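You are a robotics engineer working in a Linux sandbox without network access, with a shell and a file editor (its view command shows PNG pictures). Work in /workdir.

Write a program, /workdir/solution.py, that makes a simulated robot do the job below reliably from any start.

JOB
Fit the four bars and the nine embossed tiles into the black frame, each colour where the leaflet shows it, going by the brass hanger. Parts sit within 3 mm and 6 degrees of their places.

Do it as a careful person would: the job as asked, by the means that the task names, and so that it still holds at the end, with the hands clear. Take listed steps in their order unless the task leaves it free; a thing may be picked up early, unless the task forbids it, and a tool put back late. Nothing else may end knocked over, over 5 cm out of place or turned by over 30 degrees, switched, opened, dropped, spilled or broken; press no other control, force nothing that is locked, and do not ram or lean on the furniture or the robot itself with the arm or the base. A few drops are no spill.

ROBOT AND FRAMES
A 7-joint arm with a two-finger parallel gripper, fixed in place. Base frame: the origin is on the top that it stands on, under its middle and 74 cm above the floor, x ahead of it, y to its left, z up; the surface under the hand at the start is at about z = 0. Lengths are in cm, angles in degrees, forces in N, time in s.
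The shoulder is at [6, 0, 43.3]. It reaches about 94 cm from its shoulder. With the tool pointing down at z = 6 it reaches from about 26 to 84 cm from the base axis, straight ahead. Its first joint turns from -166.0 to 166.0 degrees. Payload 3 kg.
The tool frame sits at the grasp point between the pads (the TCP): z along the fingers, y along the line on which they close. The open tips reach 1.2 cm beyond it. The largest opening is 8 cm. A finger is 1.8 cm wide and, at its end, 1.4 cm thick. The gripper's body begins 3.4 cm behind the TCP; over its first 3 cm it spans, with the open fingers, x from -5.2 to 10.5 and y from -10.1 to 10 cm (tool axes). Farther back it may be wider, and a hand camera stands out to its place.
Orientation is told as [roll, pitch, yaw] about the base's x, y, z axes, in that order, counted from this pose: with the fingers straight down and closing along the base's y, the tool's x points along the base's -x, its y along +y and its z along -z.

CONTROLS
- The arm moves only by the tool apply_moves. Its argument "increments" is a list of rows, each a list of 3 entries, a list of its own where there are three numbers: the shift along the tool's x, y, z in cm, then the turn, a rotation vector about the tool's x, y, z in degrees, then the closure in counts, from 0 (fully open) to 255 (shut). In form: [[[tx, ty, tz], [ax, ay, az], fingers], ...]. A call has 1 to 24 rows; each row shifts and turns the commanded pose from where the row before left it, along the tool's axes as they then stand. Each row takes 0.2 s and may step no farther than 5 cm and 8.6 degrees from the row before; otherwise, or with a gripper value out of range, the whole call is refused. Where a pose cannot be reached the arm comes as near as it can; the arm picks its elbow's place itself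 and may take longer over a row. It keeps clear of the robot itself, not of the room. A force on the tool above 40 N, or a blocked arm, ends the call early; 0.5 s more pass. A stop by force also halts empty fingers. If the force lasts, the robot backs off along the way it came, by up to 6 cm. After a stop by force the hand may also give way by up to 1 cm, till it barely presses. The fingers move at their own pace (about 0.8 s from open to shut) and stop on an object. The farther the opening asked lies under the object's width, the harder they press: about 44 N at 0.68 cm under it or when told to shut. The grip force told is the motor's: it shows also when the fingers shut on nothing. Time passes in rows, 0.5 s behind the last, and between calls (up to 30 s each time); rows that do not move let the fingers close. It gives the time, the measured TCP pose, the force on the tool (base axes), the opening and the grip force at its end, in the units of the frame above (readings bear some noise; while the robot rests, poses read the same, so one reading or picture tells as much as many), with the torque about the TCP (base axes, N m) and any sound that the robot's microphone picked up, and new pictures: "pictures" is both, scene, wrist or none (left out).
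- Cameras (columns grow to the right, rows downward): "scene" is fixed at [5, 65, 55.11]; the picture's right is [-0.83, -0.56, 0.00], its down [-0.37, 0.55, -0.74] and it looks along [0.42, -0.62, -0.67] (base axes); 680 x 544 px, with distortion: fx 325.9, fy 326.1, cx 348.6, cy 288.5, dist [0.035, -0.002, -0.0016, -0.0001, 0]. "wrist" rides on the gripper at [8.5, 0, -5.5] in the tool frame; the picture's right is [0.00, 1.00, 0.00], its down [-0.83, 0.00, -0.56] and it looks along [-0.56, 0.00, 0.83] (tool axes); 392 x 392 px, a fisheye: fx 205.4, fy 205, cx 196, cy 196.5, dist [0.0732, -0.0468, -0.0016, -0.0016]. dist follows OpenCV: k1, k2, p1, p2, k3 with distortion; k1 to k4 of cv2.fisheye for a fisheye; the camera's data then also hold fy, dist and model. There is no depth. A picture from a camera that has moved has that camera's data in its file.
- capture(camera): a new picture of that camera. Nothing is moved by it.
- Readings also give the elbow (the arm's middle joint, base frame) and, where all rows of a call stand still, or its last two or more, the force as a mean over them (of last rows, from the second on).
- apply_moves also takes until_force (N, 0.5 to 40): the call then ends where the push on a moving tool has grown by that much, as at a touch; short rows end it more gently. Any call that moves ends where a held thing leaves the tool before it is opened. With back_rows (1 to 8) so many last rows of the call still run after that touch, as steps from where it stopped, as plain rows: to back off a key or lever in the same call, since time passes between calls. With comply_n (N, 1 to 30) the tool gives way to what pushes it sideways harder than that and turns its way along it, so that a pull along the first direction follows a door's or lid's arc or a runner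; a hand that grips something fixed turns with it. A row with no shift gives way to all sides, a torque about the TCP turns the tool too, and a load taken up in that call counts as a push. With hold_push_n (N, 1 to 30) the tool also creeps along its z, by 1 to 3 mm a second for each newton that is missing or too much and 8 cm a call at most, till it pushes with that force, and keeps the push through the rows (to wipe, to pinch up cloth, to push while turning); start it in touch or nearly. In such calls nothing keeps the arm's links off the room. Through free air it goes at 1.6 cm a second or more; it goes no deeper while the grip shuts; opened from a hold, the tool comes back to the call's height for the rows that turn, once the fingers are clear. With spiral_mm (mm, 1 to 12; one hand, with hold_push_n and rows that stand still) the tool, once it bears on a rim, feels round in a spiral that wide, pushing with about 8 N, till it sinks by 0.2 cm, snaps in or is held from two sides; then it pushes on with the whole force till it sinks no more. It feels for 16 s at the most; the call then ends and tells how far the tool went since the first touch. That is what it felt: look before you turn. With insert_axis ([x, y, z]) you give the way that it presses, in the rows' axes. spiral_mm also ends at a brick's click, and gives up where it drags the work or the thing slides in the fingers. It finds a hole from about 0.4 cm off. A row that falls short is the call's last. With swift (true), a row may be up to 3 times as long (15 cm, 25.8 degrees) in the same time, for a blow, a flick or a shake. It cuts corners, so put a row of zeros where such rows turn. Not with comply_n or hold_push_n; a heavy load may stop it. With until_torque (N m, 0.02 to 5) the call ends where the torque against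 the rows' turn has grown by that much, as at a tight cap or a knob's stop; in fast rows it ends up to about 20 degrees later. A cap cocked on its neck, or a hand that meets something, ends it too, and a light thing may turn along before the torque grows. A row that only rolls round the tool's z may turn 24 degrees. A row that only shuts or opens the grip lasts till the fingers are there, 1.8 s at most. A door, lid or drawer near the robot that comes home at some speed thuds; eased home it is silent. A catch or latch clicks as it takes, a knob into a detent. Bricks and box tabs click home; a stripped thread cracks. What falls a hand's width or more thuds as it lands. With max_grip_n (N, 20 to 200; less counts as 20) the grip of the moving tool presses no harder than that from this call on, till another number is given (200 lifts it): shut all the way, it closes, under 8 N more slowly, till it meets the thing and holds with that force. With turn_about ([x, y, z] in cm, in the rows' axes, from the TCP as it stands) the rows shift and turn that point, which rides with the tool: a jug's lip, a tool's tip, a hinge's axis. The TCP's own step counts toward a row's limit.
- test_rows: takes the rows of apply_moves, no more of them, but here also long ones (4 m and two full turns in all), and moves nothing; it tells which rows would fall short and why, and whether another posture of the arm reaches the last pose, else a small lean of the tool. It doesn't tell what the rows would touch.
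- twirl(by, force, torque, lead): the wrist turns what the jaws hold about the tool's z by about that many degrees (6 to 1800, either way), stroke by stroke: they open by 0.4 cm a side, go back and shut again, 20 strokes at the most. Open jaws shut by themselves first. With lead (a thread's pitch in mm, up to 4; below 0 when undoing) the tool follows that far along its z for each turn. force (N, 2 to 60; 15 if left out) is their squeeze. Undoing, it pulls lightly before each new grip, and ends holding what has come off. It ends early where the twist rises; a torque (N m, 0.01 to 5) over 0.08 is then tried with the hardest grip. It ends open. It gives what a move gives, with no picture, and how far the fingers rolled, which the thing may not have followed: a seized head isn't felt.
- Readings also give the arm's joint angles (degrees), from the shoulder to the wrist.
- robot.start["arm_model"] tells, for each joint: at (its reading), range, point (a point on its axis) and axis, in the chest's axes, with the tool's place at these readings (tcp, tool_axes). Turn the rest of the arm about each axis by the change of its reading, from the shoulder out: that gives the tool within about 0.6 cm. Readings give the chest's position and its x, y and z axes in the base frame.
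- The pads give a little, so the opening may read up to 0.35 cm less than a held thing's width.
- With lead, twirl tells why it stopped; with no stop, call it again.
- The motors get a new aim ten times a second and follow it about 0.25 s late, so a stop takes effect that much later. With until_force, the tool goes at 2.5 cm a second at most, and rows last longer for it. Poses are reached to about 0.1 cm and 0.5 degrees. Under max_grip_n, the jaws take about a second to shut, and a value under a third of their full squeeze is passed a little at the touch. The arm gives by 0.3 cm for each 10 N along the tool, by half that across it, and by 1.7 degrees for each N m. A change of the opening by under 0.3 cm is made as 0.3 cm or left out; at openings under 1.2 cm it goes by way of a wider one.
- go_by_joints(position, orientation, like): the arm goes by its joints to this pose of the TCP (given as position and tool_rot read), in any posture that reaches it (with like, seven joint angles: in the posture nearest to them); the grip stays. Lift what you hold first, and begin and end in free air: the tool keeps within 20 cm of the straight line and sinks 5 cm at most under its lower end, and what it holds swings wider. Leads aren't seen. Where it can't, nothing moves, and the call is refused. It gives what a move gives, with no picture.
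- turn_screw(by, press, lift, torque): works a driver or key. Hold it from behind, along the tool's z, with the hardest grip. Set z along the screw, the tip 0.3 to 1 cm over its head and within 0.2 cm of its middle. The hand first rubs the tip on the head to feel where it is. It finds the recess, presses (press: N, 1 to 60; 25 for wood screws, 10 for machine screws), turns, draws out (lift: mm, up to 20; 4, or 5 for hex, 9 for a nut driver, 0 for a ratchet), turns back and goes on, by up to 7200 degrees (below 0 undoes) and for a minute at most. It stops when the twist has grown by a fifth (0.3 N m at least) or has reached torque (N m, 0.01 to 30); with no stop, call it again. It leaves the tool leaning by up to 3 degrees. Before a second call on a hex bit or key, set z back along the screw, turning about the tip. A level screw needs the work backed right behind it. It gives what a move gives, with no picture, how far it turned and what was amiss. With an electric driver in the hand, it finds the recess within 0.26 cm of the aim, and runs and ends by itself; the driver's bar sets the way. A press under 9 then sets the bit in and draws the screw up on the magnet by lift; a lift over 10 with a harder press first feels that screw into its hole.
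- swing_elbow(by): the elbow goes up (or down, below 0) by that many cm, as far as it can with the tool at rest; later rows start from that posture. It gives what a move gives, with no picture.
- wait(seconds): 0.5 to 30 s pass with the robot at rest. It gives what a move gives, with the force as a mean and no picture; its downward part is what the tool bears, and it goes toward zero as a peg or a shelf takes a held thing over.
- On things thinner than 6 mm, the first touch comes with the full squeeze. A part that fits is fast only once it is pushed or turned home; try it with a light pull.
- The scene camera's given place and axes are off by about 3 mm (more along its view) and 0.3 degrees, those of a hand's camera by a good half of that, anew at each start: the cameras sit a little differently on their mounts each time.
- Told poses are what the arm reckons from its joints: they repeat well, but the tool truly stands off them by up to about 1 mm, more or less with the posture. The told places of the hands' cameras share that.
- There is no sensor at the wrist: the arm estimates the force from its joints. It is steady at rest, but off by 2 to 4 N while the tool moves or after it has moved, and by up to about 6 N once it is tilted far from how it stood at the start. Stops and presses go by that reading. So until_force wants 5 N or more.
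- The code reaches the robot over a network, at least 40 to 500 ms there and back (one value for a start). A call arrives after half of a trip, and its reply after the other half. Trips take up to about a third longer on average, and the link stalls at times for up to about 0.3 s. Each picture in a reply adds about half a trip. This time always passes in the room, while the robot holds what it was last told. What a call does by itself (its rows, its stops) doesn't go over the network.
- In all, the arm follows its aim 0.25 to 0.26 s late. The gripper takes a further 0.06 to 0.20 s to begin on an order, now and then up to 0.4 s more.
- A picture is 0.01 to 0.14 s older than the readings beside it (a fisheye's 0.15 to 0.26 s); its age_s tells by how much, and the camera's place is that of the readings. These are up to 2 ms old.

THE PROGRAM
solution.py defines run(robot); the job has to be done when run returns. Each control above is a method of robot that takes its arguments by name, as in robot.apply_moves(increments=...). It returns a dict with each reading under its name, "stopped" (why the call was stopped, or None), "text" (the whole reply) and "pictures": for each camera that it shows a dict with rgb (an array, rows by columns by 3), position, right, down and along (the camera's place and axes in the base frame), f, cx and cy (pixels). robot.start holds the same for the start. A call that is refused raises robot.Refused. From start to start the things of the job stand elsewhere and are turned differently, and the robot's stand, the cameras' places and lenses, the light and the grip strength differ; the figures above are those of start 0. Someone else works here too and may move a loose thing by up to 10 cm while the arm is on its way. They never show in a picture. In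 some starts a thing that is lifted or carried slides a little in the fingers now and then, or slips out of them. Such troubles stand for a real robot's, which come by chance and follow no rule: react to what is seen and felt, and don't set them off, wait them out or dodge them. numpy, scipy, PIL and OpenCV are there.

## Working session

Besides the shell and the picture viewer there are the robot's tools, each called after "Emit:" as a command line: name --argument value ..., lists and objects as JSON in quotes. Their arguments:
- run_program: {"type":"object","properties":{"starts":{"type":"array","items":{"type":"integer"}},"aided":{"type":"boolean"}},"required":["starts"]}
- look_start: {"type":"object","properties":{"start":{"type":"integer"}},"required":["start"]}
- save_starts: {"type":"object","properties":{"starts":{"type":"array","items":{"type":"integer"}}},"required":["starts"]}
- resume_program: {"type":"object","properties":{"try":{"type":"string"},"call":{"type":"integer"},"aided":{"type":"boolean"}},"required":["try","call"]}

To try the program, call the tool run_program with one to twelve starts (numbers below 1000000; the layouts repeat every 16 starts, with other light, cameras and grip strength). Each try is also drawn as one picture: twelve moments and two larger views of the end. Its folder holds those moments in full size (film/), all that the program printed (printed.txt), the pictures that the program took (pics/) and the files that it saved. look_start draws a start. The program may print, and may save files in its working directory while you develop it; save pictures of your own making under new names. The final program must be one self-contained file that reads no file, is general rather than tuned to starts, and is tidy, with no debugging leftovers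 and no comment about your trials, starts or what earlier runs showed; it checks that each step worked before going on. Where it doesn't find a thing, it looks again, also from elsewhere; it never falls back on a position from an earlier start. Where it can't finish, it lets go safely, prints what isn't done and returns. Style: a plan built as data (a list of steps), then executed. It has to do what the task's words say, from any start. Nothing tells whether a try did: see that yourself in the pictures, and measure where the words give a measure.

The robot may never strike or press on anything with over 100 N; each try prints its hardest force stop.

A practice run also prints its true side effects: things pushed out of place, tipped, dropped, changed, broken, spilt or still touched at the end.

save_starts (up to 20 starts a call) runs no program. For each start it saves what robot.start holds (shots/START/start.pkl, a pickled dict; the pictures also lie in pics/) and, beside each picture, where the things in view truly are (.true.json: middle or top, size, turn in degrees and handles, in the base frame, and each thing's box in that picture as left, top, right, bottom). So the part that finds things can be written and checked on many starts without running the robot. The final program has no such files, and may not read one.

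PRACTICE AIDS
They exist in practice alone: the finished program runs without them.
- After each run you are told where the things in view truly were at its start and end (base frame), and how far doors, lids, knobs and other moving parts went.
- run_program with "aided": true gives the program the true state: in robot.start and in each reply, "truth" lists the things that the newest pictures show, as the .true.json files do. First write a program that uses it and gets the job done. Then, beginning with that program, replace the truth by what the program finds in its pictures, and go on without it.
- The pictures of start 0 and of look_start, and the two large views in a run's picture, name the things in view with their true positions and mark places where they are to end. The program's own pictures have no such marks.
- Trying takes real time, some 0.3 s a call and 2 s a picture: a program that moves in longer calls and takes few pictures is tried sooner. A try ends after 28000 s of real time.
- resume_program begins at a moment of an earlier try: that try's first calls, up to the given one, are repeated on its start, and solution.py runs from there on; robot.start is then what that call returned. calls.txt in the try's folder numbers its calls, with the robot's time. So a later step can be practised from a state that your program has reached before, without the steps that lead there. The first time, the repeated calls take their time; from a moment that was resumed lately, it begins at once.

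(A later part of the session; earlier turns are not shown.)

```bash
cd /workdir && cat src/b_vision.py
```

```text
# ---------------------------------------------------------------- pictures

HUES = {"red": (0, 13, 13, 0.5), "orange": (26, 13, 13, 0.66), "yellow": (50, 13, 15, 0.6), "green": (106, 22, 35, 0.4),
        "teal": (182, 22, 42, 0.42), "blue": (227, 22, 30, 0.42), "purple": (270, 22, 52, 0.33),
        "pink": (327, 22, 42, 0.28)}      # hue, its range on a tile's face and on its shaded sides, least saturation
COLOURS = [*HUES, "silver"]


def above(values, level, softness):
    return np.clip(0.5 + (values - level) / (2 * softness), 0, 1)


def blur(image, width):
    return cv2.GaussianBlur(image, (0, 0), width)


def sample(image, pixels):
    """The image's values at any stack of (column, row) places."""
    pixels = np.asarray(pixels, np.float32)
    flat = np.resize(pixels, (-(-pixels.size // 2048), 1024, 2))
    values = cv2.remap(image, flat, None, cv2.INTER_LINEAR).reshape((-1,) + image.shape[2:])
    return values[:pixels.size // 2].reshape(pixels.shape[:-1] + image.shape[2:])


def grid(xs, ys, z=0.0):
    return np.stack(np.broadcast_arrays(np.asarray(xs)[:, None], np.asarray(ys)[None], z), -1)


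class Camera:
    """What is learnt about the hand camera in a run: its colour cast and the error of its told place."""

    def __init__(self):
        self.white = np.ones(3, np.float32)
        self.error = np.zeros(6)

    def balance(self, views):
        """Takes the brightest neutral area, the leaflet's paper, for white."""
        pixels = np.concatenate([view.raw[view.clear > 0] for view in views])
        least = pixels.min(1)
        self.white = np.median(pixels[least >= np.percentile(least, 98.5)], 0)


class View:
    """One fisheye picture of the hand camera."""

    def __init__(self, camera, picture, tool, opening):
        self.camera, self.tool = camera, tool
        self.raw = picture["rgb"].astype(np.float32) / 255
        self.linear = self.raw ** 1.8
        self.unlined = cv2.morphologyEx(self.linear, cv2.MORPH_CLOSE, np.ones((3, 3)))      # without engraved lines
        self.told = pose(picture["position"])
        axes = np.transpose([picture[name] for name in ("right", "down", "along")])
        self.told[:3, :3] = Rotation.from_matrix(axes).as_matrix()
        self.focal = np.array([picture["f"], picture["fy"]])
        self.middle = np.array([picture["cx"], picture["cy"]])
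        self.angles = np.linspace(0, 1.3, 600)
        self.radii = self.angles * np.polyval([*picture["dist"][3::-1], 1], self.angles ** 2)
        self.clear = self.free_pixels(opening)
        self.maps = {}

    @property
    def pose(self):
        return self.told @ pose(*self.camera.error.reshape(2, 3))

    def project(self, points, camera_pose=None):
        T = self.pose if camera_pose is None else camera_pose
        seen = (points - T[:3, 3]) @ T[:3, :3]
        aside = np.hypot(seen[..., 0], seen[..., 1]) + 1e-9
        radius = np.interp(np.arctan2(aside, seen[..., 2]), self.angles, self.radii, right=9)
        return seen[..., :2] * (radius / aside)[..., None] * self.focal + self.middle

    def rays(self, pixels):
        aside = (pixels - self.middle) / self.focal
        angle = np.interp(np.linalg.norm(aside, axis=-1, keepdims=True), self.radii, self.angles)
        return np.concatenate([unit(aside) * np.sin(angle), np.cos(angle)], -1) @ self.pose[:3, :3].T

    def cast(self, solids, pixels):
        """For each pixel: how far off the nearest of the (shape, pose) solids is, and which face of which."""
        rays, eye = self.rays(pixels).reshape(-1, 3), self.pose[:3, 3]
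        depth, face = np.full(len(rays), np.inf), np.full(len(rays), -1.0)
        for number, (shape, T) in enumerate(solids, 1):
            far, which = shape.cast((eye - T[:3, 3]) @ T[:3, :3], rays @ T[:3, :3])
            face = np.where(far < depth, 10000 * number + which, face)
            depth = np.minimum(far, depth)
        return depth.reshape(pixels.shape[:-1]), face.reshape(pixels.shape[:-1])

    def free_pixels(self, opening):
        """1 where the picture shows the room, 0 on the hand and outside the lens's circle."""
        rows, columns = self.raw.shape[:2]
        pixels = grid(np.arange(0.5, rows, 2), np.arange(0.5, columns, 2))[..., 1::-1]
        hand = [(HAND, self.tool)] + [(FINGER, T) for T in finger_poses(self.tool, opening)]
        free = np.isinf(self.cast(hand, pixels)[0]) & (np.linalg.norm((pixels - self.middle) / self.focal, axis=-1) < 1.03)
        free = cv2.resize(free.astype(np.float32), (columns, rows), interpolation=cv2.INTER_NEAREST)
        return cv2.erode(free, np.ones((5, 5)), borderValue=0)

    def shows(self, pixels):
        return sample(self.clear, pixels) > 0.99

    def likeness(self, kind, shaded=False):
        """For each pixel, from 0 to 1: how much it looks like that kind of thing."""
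        if (kind, shaded) not in self.maps:
            rgb = blur(self.raw, 0.7) / self.camera.white
            hue, saturation, value = cv2.split(cv2.cvtColor(rgb, cv2.COLOR_RGB2HSV))
            if kind in HUES:
                middle, *ranges, least = HUES[kind]
                like = above(-np.abs(wrap(hue - middle)), -ranges[shaded], 4) * above(saturation, least, 0.06)
            elif kind == "silver":
                grain = blur(np.abs(np.log((value + 0.05) / (blur(value, 2) + 0.05))), 2.5)
                like = above(-saturation, -0.14, 0.04) * above(value, 0.33, 0.08) * (0.4 + 0.6 * above(grain, 0.025, 0.012))
            elif kind == "paper":
                like = above(-saturation, -0.1, 0.05) * above(value, 0.6, 0.1)
            elif kind == "wood":
                like = above(-np.abs(hue - 35), -16, 4) * above(saturation, 0.16, 0.04)
            elif kind == "pale":
                like = above(np.log(rgb[..., 0] + rgb[..., 1] + 0.1), 0.4, 0.5)
            else:
                like = above(-np.log(value + 0.05), 0.7, 0.6)
                if kind == "dark":      # these bars are reddish, unlike shadows
                    like = (0.3 + 0.7 * like) * above(-value, -0.6, 0.1) * (0.3 + 0.7 * above(-np.abs(wrap(hue - 2)), -25, 5))
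            self.maps[kind, shaded] = like.astype(np.float32)
        return self.maps[kind, shaded]


# ---------------------------------------------------------------- finding things

FLAT_SPREAD = (1, 1, 0.01, 0.01, 0.01, 3)      # how far a pose may be off: x, y, z, then the turns about them
FRAME_SPREAD = (1, 1, 0.03, 0.1, 0.1, 5)
LOOSE_SPREAD = {TILE: (0.5, 0.5, 0.4, 7, 7, 12), DARK_BAR: (1, 0.4, 0.3, 0.01, 4, 3), PALE_BAR: (1, 0.4, 0.3, 0.01, 4, 3)}
HELD_SPREAD = (0.5, 0.05, 0.3, 0.7, 5, 0.5)
SEATED_SPREAD = (0.15, 0.15, 0.3, 3, 3, 2)


def table_ends(views):
    """How far to the right and to the left the table's wood is seen to reach; beyond that are the walls."""
    ys, wooden = np.arange(-70, 120, 0.5), []
    for view in views:
        pixels = view.project(grid(np.arange(26, 42), ys))
        red, _, blue = np.log(sample(blur(view.raw, 1), pixels) + 0.02).T
        warmth, seen = np.median(red - blue, 1), view.shows(pixels).mean(0) > 0.7
        wooden.extend(ys[seen & (warmth > np.percentile(warmth[seen], 90) - 0.17)])
    return min(wooden), max(wooden)


def sweep(thing, views, searched):
    """Contrasts and rough poses of a thing that lies flat, best first, from a top view of the searched ground."""
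    cell, shape = 0.25, thing.shape
    origin, level, period, step = {FRAME: (0, 1.5, 90, 3), TILE: (BOARD + 1.1, 0, 90, 15),
                                   DARK_BAR: (BOARD + 0.6, -0.1, 180, 3), PALE_BAR: (BOARD + 0.6, 0.1, 180, 3)}[shape]
    ground = grid(np.arange(5, 66, cell), np.arange(-42, 88, cell), origin + level)
    total, weights = 0, 1e-9
    for view in views:
        pixels = view.project(ground)
        weight = view.shows(pixels) * (20 / np.linalg.norm(ground - view.pose[:3, 3], axis=-1)) ** 8
        total, weights = total + weight * sample(view.likeness(thing.kind), pixels), weights + weight
    top_view = (total / weights).astype(np.float32)
    span = np.arange(-13, 13.1, cell)
    scores = []
    for yaw in range(0, period, step):
        points = carry(spin(-yaw), grid(span, span, level).reshape(-1, 3))
        gap = shape.distance(points)
        beside = (gap > 0.5) & (gap < 1.4)
        inside, left, right = [cv2.filter2D(top_view, -1, (mask / mask.sum()).reshape(len(span), -1))
                               for mask in (gap < 0, beside & (points[:, 1] > 0), beside & (points[:, 1] < 0))]
        scores.append(inside - np.maximum(left, right))
    best, yaws = np.max(scores, 0), np.argmax(scores, 0) * step
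    best[(cv2.erode(weights, np.ones((9, 9))) < 1e-4) | ~searched(ground)] = 0
    peaks = np.argwhere((best > 0.08) & (best == cv2.dilate(best, np.ones((11, 11)))))
    return [(best[i, j], pose((*ground[i, j, :2], origin), (0, 0, yaws[i, j])))
            for i, j in sorted(peaks, key=lambda peak: -best[*peak])]


def outline_match(thing, poses, views, width):
    """For a stack of poses: the contrast across the thing's outline, and the share of the outline in sight."""
    shape = TILE_FACE if thing.kind == "silver" else thing.figure      # its sides mirror what lies round it
    pick = slice(None, None, -(-len(shape.points) // 160))
    points, normals = shape.points[pick], [normal[pick] for normal in shape.normals]
    inner, outer = [carry(poses, points + side * width * sum(normals)) for side in (-1, 1)]
    total = seen = outline = 0
    for view in views:
        eye = carry(inverse(poses), view.pose[None, :3, 3])
        first, second = [((eye - points) * normal).sum(-1) > 0 for normal in normals]
        pixels = view.project(inner), view.project(outer)
        counted = (first != second) & view.shows(pixels[0]) & view.shows(pixels[1])
        likes, colours = [[sample(image, p) for p in pixels] for image in (view.likeness(thing.kind, True), view.raw)]
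        step = np.minimum(np.linalg.norm(colours[0] - colours[1], axis=-1), 0.25)
        total += ((np.minimum(likes[0] - likes[1], 0.6) + 1.6 * step) * counted).sum(-1)
        seen, outline = seen + counted.sum(-1), outline + (first != second).sum(-1)
    return total / (seen + 0.1 * outline), seen / outline


def search(thing, views, guess, spread, widths=(0.55, 0.45, 0.35, 0.3, 0.25, 0.2, 0.15, 0.12), count=400):
    """The pose near a guess whose outline suits the pictures best, by ever narrower random trials."""
    random = np.random.default_rng(0)
    spread = np.asarray(spread, float)
    middle, scatter = np.zeros(6), np.eye(6)
    for width in widths:
        trials = random.multivariate_normal(middle, scatter, count)
        poses = guess @ pose((trials * spread)[:, :3], (trials * spread)[:, 3:])
        merit = outline_match(thing, poses, views, width)[0] - 0.004 * (trials ** 2).sum(1)
        best = trials[np.argsort(-merit)[:30]]
        middle, scatter = best.mean(0), 1.3 * np.cov(best.T) + 0.002 * np.eye(6)
    return guess @ pose(*(middle * spread).reshape(2, 3))


def edge_marks(shape, T, view, solids, reach):
    """Edge samples that show free of other edges, and where, in which direction and how plainly they are found."""
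    points = carry(T, shape.points)
    pixels = view.project(points)
    across = unit(view.project(points + 0.01 * shape.tangents @ T[:3, :3].T) - pixels)[:, ::-1] * (1, -1)
    numbers = np.flatnonzero(view.shows(pixels + 2 * across) & view.shows(pixels - 2 * across))
    if len(numbers):
        probes = pixels[numbers, None] + across[numbers, None] * np.array([-3, -0.05, 0.05, 3])[:, None]
        depth, face = view.cast([(shape, T)] + solids, probes)
        in_front = np.abs(depth[:, 1:3].min(1) - np.linalg.norm(points[numbers] - view.pose[:3, 3], axis=1)) < 0.4
        own = np.round(face / 10000) == 1
        face = np.where((own[:, 1] != own[:, 2])[:, None] & own, 0, face)
        numbers = numbers[in_front & (face[:, 0] == face[:, 1]) & (face[:, 1] != face[:, 2]) & (face[:, 2] == face[:, 3])]
    pixels, across = pixels[numbers], across[numbers]
    if not len(numbers):
        return shape.points[numbers], pixels, across, np.zeros(0)
    if shape is TILE:       # its face is patterned: the outermost step is the edge
        across *= np.sign(((pixels - view.project(carry(T, np.array([[0, 0, 1.0]])))) * across).sum(1, keepdims=True))
    shift, strength = find_steps(view.unlined if shape is TILE else view.linear, pixels, across, reach, shape is TILE)
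    return shape.points[numbers], pixels + shift[:, None] * across, across, strength


def find_steps(image, pixels, across, reach, outermost):
    """How far across from each pixel the colour makes a step, and how plain the step is, from 0 to 1."""
    steps, rows = np.arange(-reach - 1.5, reach + 1.6, 0.5), np.arange(len(pixels))
    lines, ahead = pixels[:, None] + steps[:, None] * across[:, None], across[:, None, ::-1] * (-1, 1)
    profile = np.mean([sample(image, lines + shift * ahead) for shift in (-2, -1, 0, 1, 2)], 0)
    slope = np.linalg.norm(profile[:, 4:] - profile[:, :-4], axis=-1)
    peaks = slope[:, 1:-1] * (slope[:, 1:-1] >= slope[:, :-2]) * (slope[:, 1:-1] > slope[:, 2:])
    merit = peaks * np.exp(-(steps[3:-3] / reach) ** 2)
    if outermost:
        farther = np.maximum.accumulate(peaks[:, :0:-1], axis=1)[:, ::-1]
        merit[:, :-1] *= np.where(farther > 0.3 * peaks[:, :-1], 0.1, 1)
    at = 1 + merit.argmax(1)
    before, peak, after = slope[rows, at - 1], slope[rows, at], slope[rows, at + 1]
    shift = steps[at + 2] + 0.25 * np.clip((after - before) / np.maximum(2 * peak - before - after, 1e-6), -1, 1)
    return shift, peaks.any(1) * np.clip(peak / (np.linalg.norm(profile[rows, at + 2], axis=-1) + 0.05) / 0.4, 0, 1)


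def fit_edges(shape, start, views, prior, spread, solids=(), reaches=(4, 2.5, 2, 1.5), riders=(), camera_spread=None):
    """Moves a pose, and if asked the camera's error too, till the shape's edges lie on those in the pictures.
    Riders are parts that go along with it. Gives the pose and the share of the samples that found an edge close by."""
    camera = views[0].camera
    values = offsets(inverse(prior) @ start)
    if camera_spread:
        values, spread = np.r_[values, camera.error], [*spread, *camera_spread]

    def marks_in(view, T):
        marks = [edge_marks(shape, T, view, [*solids, *((part.shape, T @ part.slot) for part in riders)], reach)]
        for part in riders:
            if part.shape is not TILE:      # tiles have too much play to tell
                others = [(shape, T), *solids, *((other.shape, T @ other.slot) for other in riders if other is not part)]
                points, *rest = edge_marks(part.figure, T @ part.slot, view, others, reach)
                marks.append((carry(part.slot, points), *rest))
        return [np.concatenate(column) for column in zip(*marks)]

    def misses(values):
        T = prior @ pose(values[:3], values[3:6])
        if camera_spread:
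            camera.error = values[6:]
        return np.concatenate([((view.project(carry(T, points)) - found) * across).sum(1)
                               for view, (points, found, across, _) in zip(views, marks)])

    for reach in reaches:
        marks = [marks_in(view, prior @ pose(values[:3], values[3:6])) for view in views]
        strength = np.concatenate([mark[3] for mark in marks])
        miss = misses(values)
        slopes = np.array([(misses(values + step) - miss) / 0.01 for step in 0.01 * np.diag(spread)])
        change = np.zeros(len(values))
        for leeway in np.geomspace(reach, reach / 5, 8):
            weighted = slopes * strength ** 2 / (1 + ((miss + change @ slopes) / leeway) ** 2)
            change = -np.linalg.solve(weighted @ slopes.T + 0.5 * np.eye(len(values)),
                                      weighted @ miss + 0.5 * values / spread)
        values = values + change * spread
        miss = misses(values)
    return prior @ pose(values[:3], values[3:6]), np.sum((np.abs(miss) < 0.8) & (strength > 0.25)) / (len(miss) + 5)


@dataclass
class Sighting:
    pose: np.ndarray
    grade: float        # from 0 to 1: how well the pictures bear it out


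def best_of(sightings):
    return max(sightings, key=lambda sighting: sighting.grade, default=Sighting(None, 0))


def sight(thing, views, start, prior, spread, solids, favour=1.0):
    T, support = fit_edges(thing.figure, start, views, prior, spread, solids, (3, 2, 1.5))
    return Sighting(T, favour * support * outline_match(thing, T[None], views, 0.2)[0][0])


def sight_near(thing, views, guess, spread, solids):
    return best_of(sight(thing, views, start, guess, spread, solids)
                   for start in (guess, search(thing, views, guess, spread)))


def sight_lying(part, views, guess, spread, solids):
    """A loose part near a guess. It is taken to lie on the table or a board, or to lean from one on to the other,
    unless it touches something else."""
    free = sight_near(part, views, guess, spread, solids)
    T, shape = free.pose, part.shape
    ray = T[:3, 3] - min(views, key=lambda view: apart(view.pose, T)).pose[:3, 3]
    propped = any(other.distance(carry(inverse(at) @ T, shape.points)).min() < 0.25 for other, at in solids)
    wood = wood_share(part, T, views, solids)
    rests = [(levelled(T), 0, FLAT_SPREAD, np.interp(wood, (0.5, 0.92), (0.4, 1.1))),
             (levelled(T), BOARD, FLAT_SPREAD, np.interp(wood, (0.75, 0.95), (1.1, 0.5)))]
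    if 0.15 < wood < 0.95:
        leans = [T] if shape is TILE else [levelled(T) @ pose(turn=(0, slope, 0)) for slope in (-3.7, 3.7)]
        rests += [(lean, 0, spread * (1, 1, 0.1, 0.5, 0.2, 1), 1) for lean in leans if tilt(lean) > 8 or shape is not TILE]
    sightings = [Sighting(T, free.grade * (1.1 if propped else 0.4))]
    for rough, ground, leeway, favour in rests:
        start = pose(ray * (ground - carry(rough, shape.corners)[:, 2].min()) / ray[2]) @ rough
        if favour > 0.5:
            found = start if shape is TILE else search(part, views, start, np.multiply(leeway, 0.6), (0.4, 0.25, 0.15), 200)
            sightings.append(sight(part, views, found, start, leeway, solids, favour))
    DEBUG.append((wood, sightings))  # dev
    return best_of(sightings)


def wood_share(part, T, views, solids):
    """How much of the ground round a part is the bare table."""
    view = min(views, key=lambda view: apart(view.pose, T))
    pixels = view.project(carry(levelled(T), part.shape.points + np.sign(part.shape.points) * 0.8) * (1, 1, 0))
    bare = view.shows(pixels) & np.isinf(view.cast([(part.shape, T)] + solids, pixels)[0])
    return np.mean([0.6, *sample(view.likeness("wood"), pixels)[bare]])


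def hanger_turn(T, views, scale=1.0, height=0.5):
    """The quarter turn that points the x axis of a frame at T to its hanger, or None where that is not plain."""
    angles = np.radians(np.arange(-100, 101, 10))
    ring = 0.55 * np.stack([np.cos(angles), np.sin(angles), 0 * angles], -1)
    rings = scale * (ring + grid([9.55], [0, -1.9, 1.9], height)[0, :, None])
    scores = []
    for side in range(4):
        contrasts = []
        for view in views:
            pixels = view.project(carry(T @ spin(90 * side), rings))
            colours = np.log(sample(view.raw, pixels) + 0.05)
            _, green, blue = (colours[0] - colours[1:]).T
            if view.shows(pixels).all():
                contrasts.append(np.percentile((green - blue + 0.5 * np.abs(green)).min(1), 40))
        scores.append(np.mean(contrasts) if contrasts else 0)
    second, best = np.sort(scores)[-2:]
    note("hanger", np.array(scores))  # dev
    return spin(90 * np.argmax(scores)) if best > max(0.055, 2 * second) else None


def find_leaflet(leaflet, views):
    feet = pose(grid(np.arange(36, 64), np.arange(-15, 60, 1.5), 0.5).reshape(-1, 3))
    best, guess = 0, None
    for yaw in range(-20, 21, 4):
        poses = feet @ spin(yaw) @ pose(turn=(0, LEAFLET_LEAN, 0))
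        merits = np.prod(outline_match(leaflet, poses, views, 0.8), 0)
        if merits.max() > best:
            best, guess = merits.max(), poses[merits.argmax()]
    if guess is None:
        return None
    spread = (0.7, 1.5, 0.3, 1, 2, 2)
    T, support = fit_edges(LEAFLET, search(leaflet, views, guess, spread), views, guess, spread)
    note("leaflet", offsets(T), support)  # dev
    return T if support > 0.6 else None


def read_leaflet(T, view):
    """From the drawing "from above": the colour of each cell, and whether the pale bars run towards the hanger."""
    scale = 0.506
    span = np.linspace(-8.2, 8.2, 21)
    sides = np.concatenate([carry(spin(90 * side), grid([8.2, 9.6], span)) for side in range(4)], 1)
    corner = grid(np.arange(4, 9, 0.1), np.arange(-18, -12, 0.1)).reshape(-1, 3)
    drawings = T @ pose(turn=(0, -90, 0)) @ pose(corner)
    wall, paper = [sample(view.likeness("black"), view.project(carry(drawings, scale * line))).mean(1) for line in sides]
    drawing = drawings[np.argmax(wall - paper)]
    turn = hanger_turn(drawing, [view], scale, 0)
    if turn is None or not view.shows(view.project(carry(drawing, scale * sides))).all():
        return None

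    def looks(kind, points):
        return sample(view.likeness(kind), view.project(carry(drawing @ turn, scale * points))).mean()

    cells = list(itertools.product((1, 0, -1), repeat=2))
    patch = np.linspace(-1.2, 1.2, 7)
    likes = np.array([[looks(colour, grid(PITCH * row + patch, PITCH * column + patch)) for colour in COLOURS]
                      for row, column in cells])
    chosen = linear_sum_assignment(likes, maximize=True)
    stripes = grid(span * 0.8, [-PITCH / 2, PITCH / 2])
    note("cells", likes[chosen], looks("pale", stripes), looks("pale", stripes[..., [1, 0, 2]]))  # dev
    if np.sort(likes[chosen])[1] < 0.3:
        return None
    return ({cells[cell]: COLOURS[colour] for cell, colour in zip(*chosen)},
            looks("pale", stripes) > looks("pale", stripes[..., [1, 0, 2]]))
```

```bash
cd /workdir && cat src/c_arm.py src/d_bench.py
```

```text
# ---------------------------------------------------------------- the arm

SHOULDER = np.array([6.0, 0.0, 43.3])
YAW_MIDDLE = 45      # the middle of the wrist's range, counted from the way the arm points
FULL_OPENING = 8.0


def radii(points):
    return np.linalg.norm((points - SHOULDER)[..., :2], axis=-1)


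def azimuth(T):
    x, y, _ = T[:3, 3] - SHOULDER
    return np.degrees(np.arctan2(y, x))


def cramp(T):
    """By how much the wrist comes nearer to the shoulder than the elbow likes."""
    wrist = backed(T, 20.7)[:3, 3] - SHOULDER
    inward = np.cross(T[:3, 2], np.cross(wrist * (1, 1, 0), T[:3, 2]))
    return max(0.0, 22 - np.linalg.norm(wrist - 8.8 * unit(inward)))


def yaw_and_lean(T):
    """Splits a tool pose's turn into a yaw that the wrist can wind to and the lean that is left."""
    turn = Rotation.from_matrix((T @ TOOL_DOWN)[:3, :3])
    yaw = 2 * np.degrees(np.arctan2(*turn.as_quat()[2:]))
    middle = azimuth(T) + YAW_MIDDLE
    return middle + wrap(yaw - middle), offsets(spin(-yaw) @ T @ TOOL_DOWN)[3:]


def between(start, end, step=4.5, turn=8.0):
    """Tool poses on a straight line after start, up to end."""
    (yaw0, lean0), (yaw1, lean1) = yaw_and_lean(start), yaw_and_lean(end)
    shift = end[:3, 3] - start[:3, 3]
    count = int(max(np.linalg.norm(shift) / step, (abs(yaw1 - yaw0) + np.linalg.norm(lean1 - lean0)) / turn)) + 1
    return [pose(start[:3, 3] + t * shift, (0, 0, yaw0 + t * (yaw1 - yaw0)))
            @ pose(turn=lean0 + t * (lean1 - lean0)) @ TOOL_DOWN for t in np.arange(1, count + 1) / count]


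def along(stops, **pace):
    return [T for start, end in zip(stops, stops[1:]) for T in between(start, end, **pace)]


class Linkage:
    """The arm's joints. Postures come in stacks, each a row of seven angles."""

    END_MARGINS = np.array([10, 10, 90, 1.3, 80, 4, 8])

    def __init__(self, start):
        model, chest = start["arm_model"], np.array(start["chest position"])
        self.known, (self.low, self.high) = np.array(model["at"]), np.transpose(model["range"])
        self.points, self.axes = (model["point"] + chest)[:, None], unit(np.array(model["axis"]))[:, None]
        self.tool = pose(model["tcp"] + chest, Rotation.from_matrix(np.transpose(model["tool_axes"])).as_rotvec(degrees=True))
        self.twists = np.zeros((7, 4, 4))
        self.twists[:, :3, :3] = np.cross(np.eye(3), self.axes)
        self.twists[:, :3, 3] = np.cross(self.points, self.axes)[:, 0]

    def lay_out(self, postures):
        """For each posture: the tool's pose, and a point on each joint's axis and its direction."""
        change = np.radians(postures - self.known)[..., None, None]
        turns = np.eye(4) + np.sin(change) * self.twists + (1 - np.cos(change)) * self.twists @ self.twists
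        chain = np.stack(list(itertools.accumulate(turns.swapaxes(0, 1), np.matmul)), 1)
        axes = self.axes @ chain[..., :3, :3].swapaxes(-1, -2)
        return chain[:, -1] @ self.tool, carry(chain, self.points)[:, :, 0], axes[:, :, 0]

    def slopes(self, postures):
        """The tool's poses, and how they shift and turn with each joint."""
        tools, points, axes = self.lay_out(postures)
        return tools, np.concatenate([np.radians(np.cross(axes, tools[:, None, :3, 3] - points)), axes], -1).swapaxes(1, 2)

    def follow(self, postures, poses):
        """The postures at each of the poses, if the arm gets from one to the next by the least joint motion."""
        for T in poses:
            for _ in range(2):
                tools, slopes = self.slopes(postures)
                misses = np.hstack([(T - tools)[:, :3, 3], offsets(T @ inverse(tools))[:, 3:]])
                postures = postures + (np.linalg.pinv(slopes) @ misses[..., None])[..., 0]
            yield postures

    def swivelled(self, posture, by):
        """Postures that differ from one by so many degrees, with the tool staying about where it is."""
        idle = np.linalg.svd(self.slopes(posture[None])[1][0])[2][-1]
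        return posture + np.outer(by, idle * np.sign(idle[2]))

    def plain(self, T, swivel):
        """The posture for a tool pose with the elbow high, or swivelled from there to one side."""
        way = azimuth(T)
        postures = np.array([[way, 10, 0, 150, 0, 20, way - yaw_and_lean(T)[0]]])
        *_, postures = self.follow(postures, between(self.lay_out(postures)[0][0], T))
        for _ in range(6):
            postures = next(self.follow(self.swivelled(postures[0], [swivel / 6]), [T]))
        return postures[0]

    def ease(self, postures):
        """By how many degrees the joints keep off their ends, beyond a margin."""
        return (np.minimum(postures - self.low, self.high - postures) - self.END_MARGINS).min()

    def knuckles(self, postures):
        """The middles of the balls that stand for the elbow, and of those for the wrist."""
        _, points, axes = self.lay_out(postures)
        return [np.concatenate([points[:, joint] + aside * axes[:, joint] for aside in asides])
                for joint, asides in ((3, (-5.5, 5.5)), (5, (0, 7.5)))]


class Arm:
    """Moves the tool to poses in the base frame and keeps the last readings."""

    def __init__(self, robot, room):
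        self.robot, self.room = robot, room     # room tells how near some points come to the walls and the leaflet
        self.reading = robot.start
        self.linkage = Linkage(robot.start)
        self.aim = self.tool
        self.asked = FULL_OPENING

    @property
    def tool(self):
        T = pose(self.reading["position"])
        T[:3, :3] = Rotation.from_euler("xyz", self.reading["tool_rot"], degrees=True).as_matrix()
        return T @ TOOL_DOWN

    @property
    def opening(self):
        return self.reading["opening"]

    @property
    def posture(self):
        return np.array(self.reading["joint angles"])

    @property
    def twisted(self):
        """Whether the elbow or the wrist has swung far to one side, from where less is in reach."""
        return abs(self.posture[2]) > 25 or abs(self.posture[4]) > 45

    def holds(self, part):
        return abs(self.opening - part.width + 0.1) < 0.35

    def rows(self, poses):
        closure = int(round(255 * (1 - self.asked / FULL_OPENING)))
        steps = [offsets(inverse(a) @ b).tolist() for a, b in zip([self.aim] + poses, poses)]
        return [[step[:3], step[3:], closure] for step in steps]

    def link_room(self, postures):
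        """The room that elbow and wrist have beyond their margins, from the walls and from the arm's own foot."""
        elbows, wrists = self.linkage.knuckles(postures)
        return min(self.room(np.concatenate([elbows, wrists])) - 8, radii(wrists).min() - 14.5)

    def at_ease(self, stops, slack=0.0):
        """Whether the joints will keep off their ends and the links off the room, or at least get no nearer."""
        poses = along([self.aim, *stops])
        doubt = min(len(poses) / 3, 7)
        forecast = self.linkage.follow(self.linkage.swivelled(self.posture, (-doubt, 0, doubt)), [self.aim, *poses])
        spares = (np.array([self.linkage.ease(postures), self.link_room(postures)]) for postures in forecast)
        least = np.minimum(next(spares) - 0.2, -slack)
        return all((spare >= least).all() for spare in spares)

    def reaches(self, stops, slack=0.0):
        """Whether the stops are well within reach: at the edge of it, the arm may throw its elbow sideways."""
        if not self.at_ease(stops, slack):
            return False
        nearer = [pose((0.4 * slack - 0.7) * (unit((T[:3, 3] - SHOULDER) * (1, 1, 0)) + (0, 0, 1))) @ T for T in stops]
        try:
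            answer = self.robot.test_rows(increments=self.rows(along([self.aim, *nearer], step=25, turn=60)))
        except self.robot.Refused:
            return False
        return "fall short" not in answer["text"]

    def imagined(self, T, swivel):
        """The arm as it would stand after a swing to T, for forecasts only."""
        other = copy.copy(self)
        other.aim, other.reading = T, {"joint angles": self.linkage.plain(T, swivel)}
        other.reaches = other.at_ease
        return other

    def move(self, *stops, step=4.5, turn=8.0, rest=0, picture=False, **guards):
        """Goes through the stops and rests for some rows; tells whether it got there."""
        poses = along([self.aim, *stops], step=step, turn=turn)
        poses += (poses[-1:] or [self.aim]) * rest
        size = 14 if step > 4 else 24
        while poses:
            batch, poses = poses[:size], poses[size:]
            extra = {"pictures": "wrist"} if picture and not poses else {}
            self.reading = self.robot.apply_moves(increments=self.rows(batch), **guards, **extra)
            self.aim = batch[-1]
            if self.reading["stopped"] or "out of reach" in self.reading["text"]:
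                self.aim = self.tool
                return False
            if poses and not self.at_ease(poses[:size], 1.3):
                note("off the forecast", np.round(self.posture))  # dev
                return False
        if apart(self.aim, self.tool) > 0.2:
            self.aim = self.tool
        return True

    def grip(self, opening):
        self.asked = opening
        self.move(rest=1)
        self.move(rest=2)

    def swing(self, goal, swivel, passable):
        """Goes by the joints to the plain posture at the goal, if all on the way is passable; tells whether it did."""
        postures = np.linspace(self.posture, self.linkage.plain(goal, swivel), 30)
        if (self.link_room(postures) < min(self.link_room(postures[:1]) - 0.2, 0)
                or not all(map(passable, self.linkage.lay_out(postures)[0]))):
            return False
        turn = Rotation.from_matrix((goal @ TOOL_DOWN)[:3, :3]).as_euler("xyz", degrees=True)
        try:
            self.reading = self.robot.go_by_joints(position=goal[:3, 3].tolist(), orientation=turn.tolist(),
                                                   like=postures[-1].tolist())
        except self.robot.Refused:
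            return False
        self.aim = self.tool
        return not self.reading["stopped"]

# ---------------------------------------------------------------- room to move

@dataclass(frozen=True)
class Margins:
    tips: float     # between the fingers, or a part in them, and what lies on the table
    body: float     # between all else


SWINGING, TRAVELLING, PLANNED, LEAST = Margins(1.2, 1.4), Margins(0.5, 0.9), Margins(0.15, 0.9), Margins(0.05, 0.35)


class Bench:
    """What is known of the things on the table, and the room that they leave the hand."""

    def __init__(self):
        self.leaflet = Thing("paper", LEAFLET)
        self.frame = Thing("black", FRAME)
        self.parts = [Thing(kind, shape) for kind, shape in [("dark", DARK_BAR), ("pale", PALE_BAR)] * 2]
        self.parts += [Thing(colour, TILE) for colour in COLOURS]
        self.hanger_seen = False
        self.ends = (-np.inf, np.inf)       # the y of the walls to the right and left

    def put_frame(self, T):
        self.frame.pose = T
        for part in self.parts:
            if part.slot is not None:
                part.pose = T @ part.slot

    @property
    def fitted(self):
        return [part for part in self.parts if part.slot is not None]

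    def solids(self, but=None):
        return [(thing.shape, thing.pose) for thing in [self.frame, *self.parts]
                if thing is not but and thing.pose is not None]

    def gap(self, points, but=None):
        """How near the points come to the table and the things that lie on it."""
        nearest = points[:, 2].min()
        for shape, T in self.solids(but):
            local = (points - T[:3, 3]) @ T[:3, :3]
            local = local[((local > shape.low - 1.5) & (local < shape.high + 1.5)).all(1)]
            if len(local):
                nearest = min(nearest, shape.distance(local).min())
        return nearest

    def neighbours(self, part):
        """The loose parts within a hand's reach of a part, nearest first."""
        points = carry(part.pose, part.shape.points)
        gaps = {other: other.shape.distance(carry(inverse(other.pose), points)).min() for other in self.parts
                if other is not part and other.pose is not None and other.slot is None}
        return sorted((other for other in gaps if gaps[other] < 4), key=gaps.get)

    def vacant(self, part, T):
        """Whether the core of a part at T is mostly outside the things known so far."""
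        core = carry(T, grid(np.linspace(-0.7, 0.7, 9) * part.shape.high[0], [0]).reshape(-1, 3))
        return np.mean([self.gap(point[None], part) > 0 for point in core]) > 0.6

    def room(self, points):
        """How near the points come to the walls and the leaflet."""
        nearest = min(points[:, 1].min() - self.ends[0], self.ends[1] - points[:, 1].max())
        if self.leaflet.pose is not None:
            nearest = min(nearest, LEAFLET_BULK.distance(carry(inverse(self.leaflet.pose), points)).min())
        return nearest - 0.4

    def spare(self, tool, opening, held=None, grip=None, margins=PLANNED):
        """The room that the hand, and a part held at grip, have beyond their margins; below 0 means too near."""
        body = carry(tool, HAND_POINTS)
        tips = np.concatenate([carry(T, FINGER.points) for T in finger_poses(tool, opening)])
        if grip is not None:
            tips = np.concatenate([tips, carry(tool @ grip, held.shape.points)])
        everything = np.concatenate([body, tips])
        robot = min(STAND.distance(everything).min(), radii(body).min() - FOOT_RADIUS)
        berth = min(robot, self.room(everything), self.gap(body, held), body[:, 2].min() - BOARD)
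        return min(berth - margins.body, self.gap(tips, held) - margins.tips)

    def clear(self, stops, *hand, least=0.0, margins=PLANNED):
        return all(self.spare(T, *hand, margins=margins) >= least for T in reversed(along(stops, step=2, turn=10)))

    def routes(self, start, goal, *hand):
        """Lists of stops that lead clear of everything to the goal, low and direct ones first."""
        least = max(min(0, *[self.spare(T, *hand, margins=TRAVELLING) for T in (start, goal)]), -0.55)
        least = min(least, self.spare(start, *hand, margins=TRAVELLING)) - 0.05
        ends = np.array([start[2, 3], goal[2, 3]])
        profiles = {tuple(levels) for levels in (ends, [min(ends)] * 2, [max(ends)] * 2)}
        found = []
        for rise, lane, (first, last) in itertools.product((0, 1.5, 5), (None, 33, 29, 38), profiles):
            stops = [moved_to(start, x, first + rise) for x in (None, lane)]
            stops += [moved_to(goal, x, last + rise) for x in (lane, None)] + [goal]
            stops = [T for T, before in zip(stops, [start] + stops) if not np.allclose(T, before)] or [goal]
            way = along([start, *stops], step=4, turn=20)
            found.append((rise + 0.15 * len(way) + 0.3 * sum(map(cramp, way)), stops))
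        for _, stops in sorted(found, key=lambda entry: entry[0]):
            if self.clear([start, *stops], *hand, least=least, margins=TRAVELLING):
                yield stops

    def open_ground(self, ground):
        """Where on the ground a thing may lie: off the robot's stand and the leaflet."""
        points = ground.reshape(-1, 3)
        free = STAND.distance(points * (1, 1, 0) + (0, 0, 8)) > 1
        if self.leaflet.pose is not None:
            ahead, aside, _ = carry(inverse(levelled(self.leaflet.pose)), points).T
            free &= (ahead < -0.5) | (np.abs(aside) > 23 + ahead)
        return free.reshape(ground.shape[:-1])

    def free_spots(self, part, near, views):
        """Poses on level ground with room all round where a part can be set down for a while, nearest first."""
        length, width, half_height = part.shape.high + (1, 1, 0)
        patch = grid(np.linspace(-length, length, 15), np.linspace(-width, width, 7), BOARD).reshape(-1, 3)
        spots = []
        ys = np.arange(self.ends[0] + 20, self.ends[1] - 20, 2)
        for x, y, yaw in itertools.product(range(26, 40, 2), ys, (0,) if part.shape is TILE else (0, 90)):
            points = carry(pose((x, y, 0), (0, 0, yaw)), patch)
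            view = min(views, key=lambda view: abs(view.pose[1, 3] - y))
            pixels = view.project(points)
            wood = sample(view.likeness("wood"), pixels).mean()
            if abs(wood - 0.5) > 0.46 and view.shows(pixels).all() and self.gap(points + (0, 0, 0.8)) > 1.4:
                spots.append(pose((x, y, half_height + (BOARD if wood < 0.5 else 0)), (0, 0, yaw)))
        return sorted(spots, key=lambda T: apart(T, near) + 3 * abs(T[0, 3] - 32))


# ---------------------------------------------------------------- grasps

LOOK_BACK = 6.0      # the hand looks at a part from this far behind its grasp,
LOOK_AFTER = 5.5     # and from this far behind where it has let it go
SWING_TOLLS = {0: 1.5, -35: 3, 35: 3, -60: 4.5}      # the cost of first swinging the elbow to that swivel
CARRY = {TILE: 4.0, DARK_BAR: 3.0, PALE_BAR: 3.0}     # height of a carried part's underside
ENTRY = [(-0.18, -0.18, -0.3, 1, 1),     # shifts towards the corner, depth, shares of the roll and of the pitch
         (-0.18, -0.18, 0.21, 1, 1),
         (0.14, -0.18, 0.21, 1, 1),
         (0.19, -0.18, 0.21, 1, 0),
         (0.19, 0.16, 0.21, 1, 0),
         (0.19, 0.24, 0.3, 0, 0)]


@dataclass
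class Transfer:
    """A way to take a part and set it down."""
    source: np.ndarray      # the part's pose, turned so that the fingers close along its y
    hold: np.ndarray        # the open tool in the part's axes
    grip: np.ndarray        # the part in the shut tool's axes
    goal: np.ndarray        # the part's pose when set down
    opening: float = None
    drop: float = None      # it is let go this far above the goal
    cost: float = None

    @property
    def grasp(self):
        return self.source @ self.hold


def holds(shape):
    """Cost, hold and grip of each way to put the pads on the sides of a part."""
    leans = [(0, pitch) for pitch in (0, 10, -10, 19, -19, 26, -26, 31, -31, 36, -36, 42)]
    shifts, depths = (0, 0.8, -0.8), (1.3, 0.7)
    if shape is not TILE:
        leans += itertools.product((8, -8, 15, -15), (0, 10, -10))
        shifts, depths = shifts + (5.4, -5.4), (0.9,)
    for (roll, pitch), shift, depth in itertools.product(leans, shifts, depths):
        heel = 0.95 * np.sin(np.radians(abs(pitch)))
        if depth - heel > 0.52:
            hold = backed(pose((shift, 0, shape.high[2] - depth + heel), (0, pitch, 0)) @ TOOL_DOWN, 1.2)
            cost = 0.1 * abs(pitch) + 0.3 * abs(roll) + 1.5 * np.sqrt(abs(shift)) + 3 * (depths[0] - depth)
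            yield cost, pose((0, 0, 0.012 * abs(roll)), (roll, 0, 0)) @ hold, inverse(hold)


def winding(*tools):
    """A cost for turning the wrist from each of these poses to the next, and for nearing its ends."""
    yaws = np.array([yaw_and_lean(T)[0] - azimuth(T) - YAW_MIDDLE for T in tools])
    return np.abs(np.diff(yaws)).sum() / 200 + np.maximum(np.abs(yaws[1:]) - 135, 0).sum() / 10


def lifted(part, tool, grip):
    """The tool drawn back along its fingers till the part is at carrying height."""
    low = carry(tool @ grip, part.shape.corners)[:, 2].min()
    return backed(tool, max(CARRY[part.shape] - low, 1.5) / -tool[2, 2])


def hovering(part, goal, grip):
    """The tool with the part at carrying height over its goal."""
    return raised(goal, CARRY[part.shape] - goal[2, 3] - part.shape.low[2]) @ inverse(grip)


def ready_pose(bench, grasp):
    """A pose in free air that is turned like a grasp; None if there is none."""
    places = [(x, np.clip(grasp[1, 3] + y, bench.ends[0] + 20, bench.ends[1] - 20), z)
              for y in (0, 10, -10) for x, z in ((36, 16), (36, 21), (40, 21), (32, 16))]
    poses = (pose(place - grasp[:3, 3]) @ grasp for place in places)
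    return next((T for T in poses if cramp(T) == 0 and bench.spare(T, FULL_OPENING, margins=SWINGING) > 0), None)


def release_opening(part):
    return part.width + 0.7


def lowest_drop(bench, part, goal, grip, drops=(0.05, 0.3, 0.5, 0.7, 0.9), margins=PLANNED):
    """How far above its goal a part has to be let go for the fingers to clear its neighbours; None if too far."""
    for drop in drops:
        stops = [raised(goal, drop + height) @ inverse(grip) for height in (6, 0)]
        if bench.clear(stops, release_opening(part), part, margins=margins):
            return drop
    return None


def entry(part, goal, corner):
    """Poses that dip one corner of a part into its place, slide it against the two walls there and level it."""
    roll, pitch = (5, 5) if part.shape is TILE else (14, 1.6)
    x, y = corner
    pivot = part.shape.high * (x, y, -1)
    return [goal @ pose(pivot + (x * ahead, y * aside, RIM - FLOOR - depth), (-y * roll * rolled, x * pitch * pitched, 0))
            @ pose(-pivot) for ahead, aside, depth, rolled, pitched in ENTRY]


def transfers(bench, part, goals, start, shunned):
    """Ways to bring a part to one of the goals that touch nothing else, best first."""
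    queue, widths = [], {}
    for turn, (cost, hold, grip) in itertools.product(part.turns, holds(part.shape)):
        source = part.pose @ turn
        cost += 5 * sum(apart(source @ hold, T) < 1 and np.linalg.norm(offsets(inverse(T) @ source @ hold)[3:]) < 7 for T in shunned)
        for goal in [goal @ turn for goal in goals for turn in part.turns]:
            tools = backed(source @ hold, LOOK_BACK), hovering(part, goal, grip)
            heapq.heappush(queue, (cost + winding(start, *tools) + 0.1 * sum(map(cramp, tools)), len(queue),
                                   Transfer(source, hold, grip, goal)))
    while queue:
        cost, number, way = heapq.heappop(queue)
        if way.drop is not None:
            way.cost = cost
            yield way
            continue
        grasp = way.grasp
        if grasp.tobytes() not in widths:
            widths[grasp.tobytes()] = next((part.width + play for play in (1.4, 0.8)
                                            if bench.clear([backed(grasp, LOOK_BACK), grasp], part.width + play)), None)
        way.opening = widths[grasp.tobytes()]
        way.drop = way.opening and lowest_drop(bench, part, way.goal, way.grip)
        if way.drop:
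            heapq.heappush(queue, (cost + 2 * way.drop + 2 * (part.width + 1.4 - way.opening), number, way))
```

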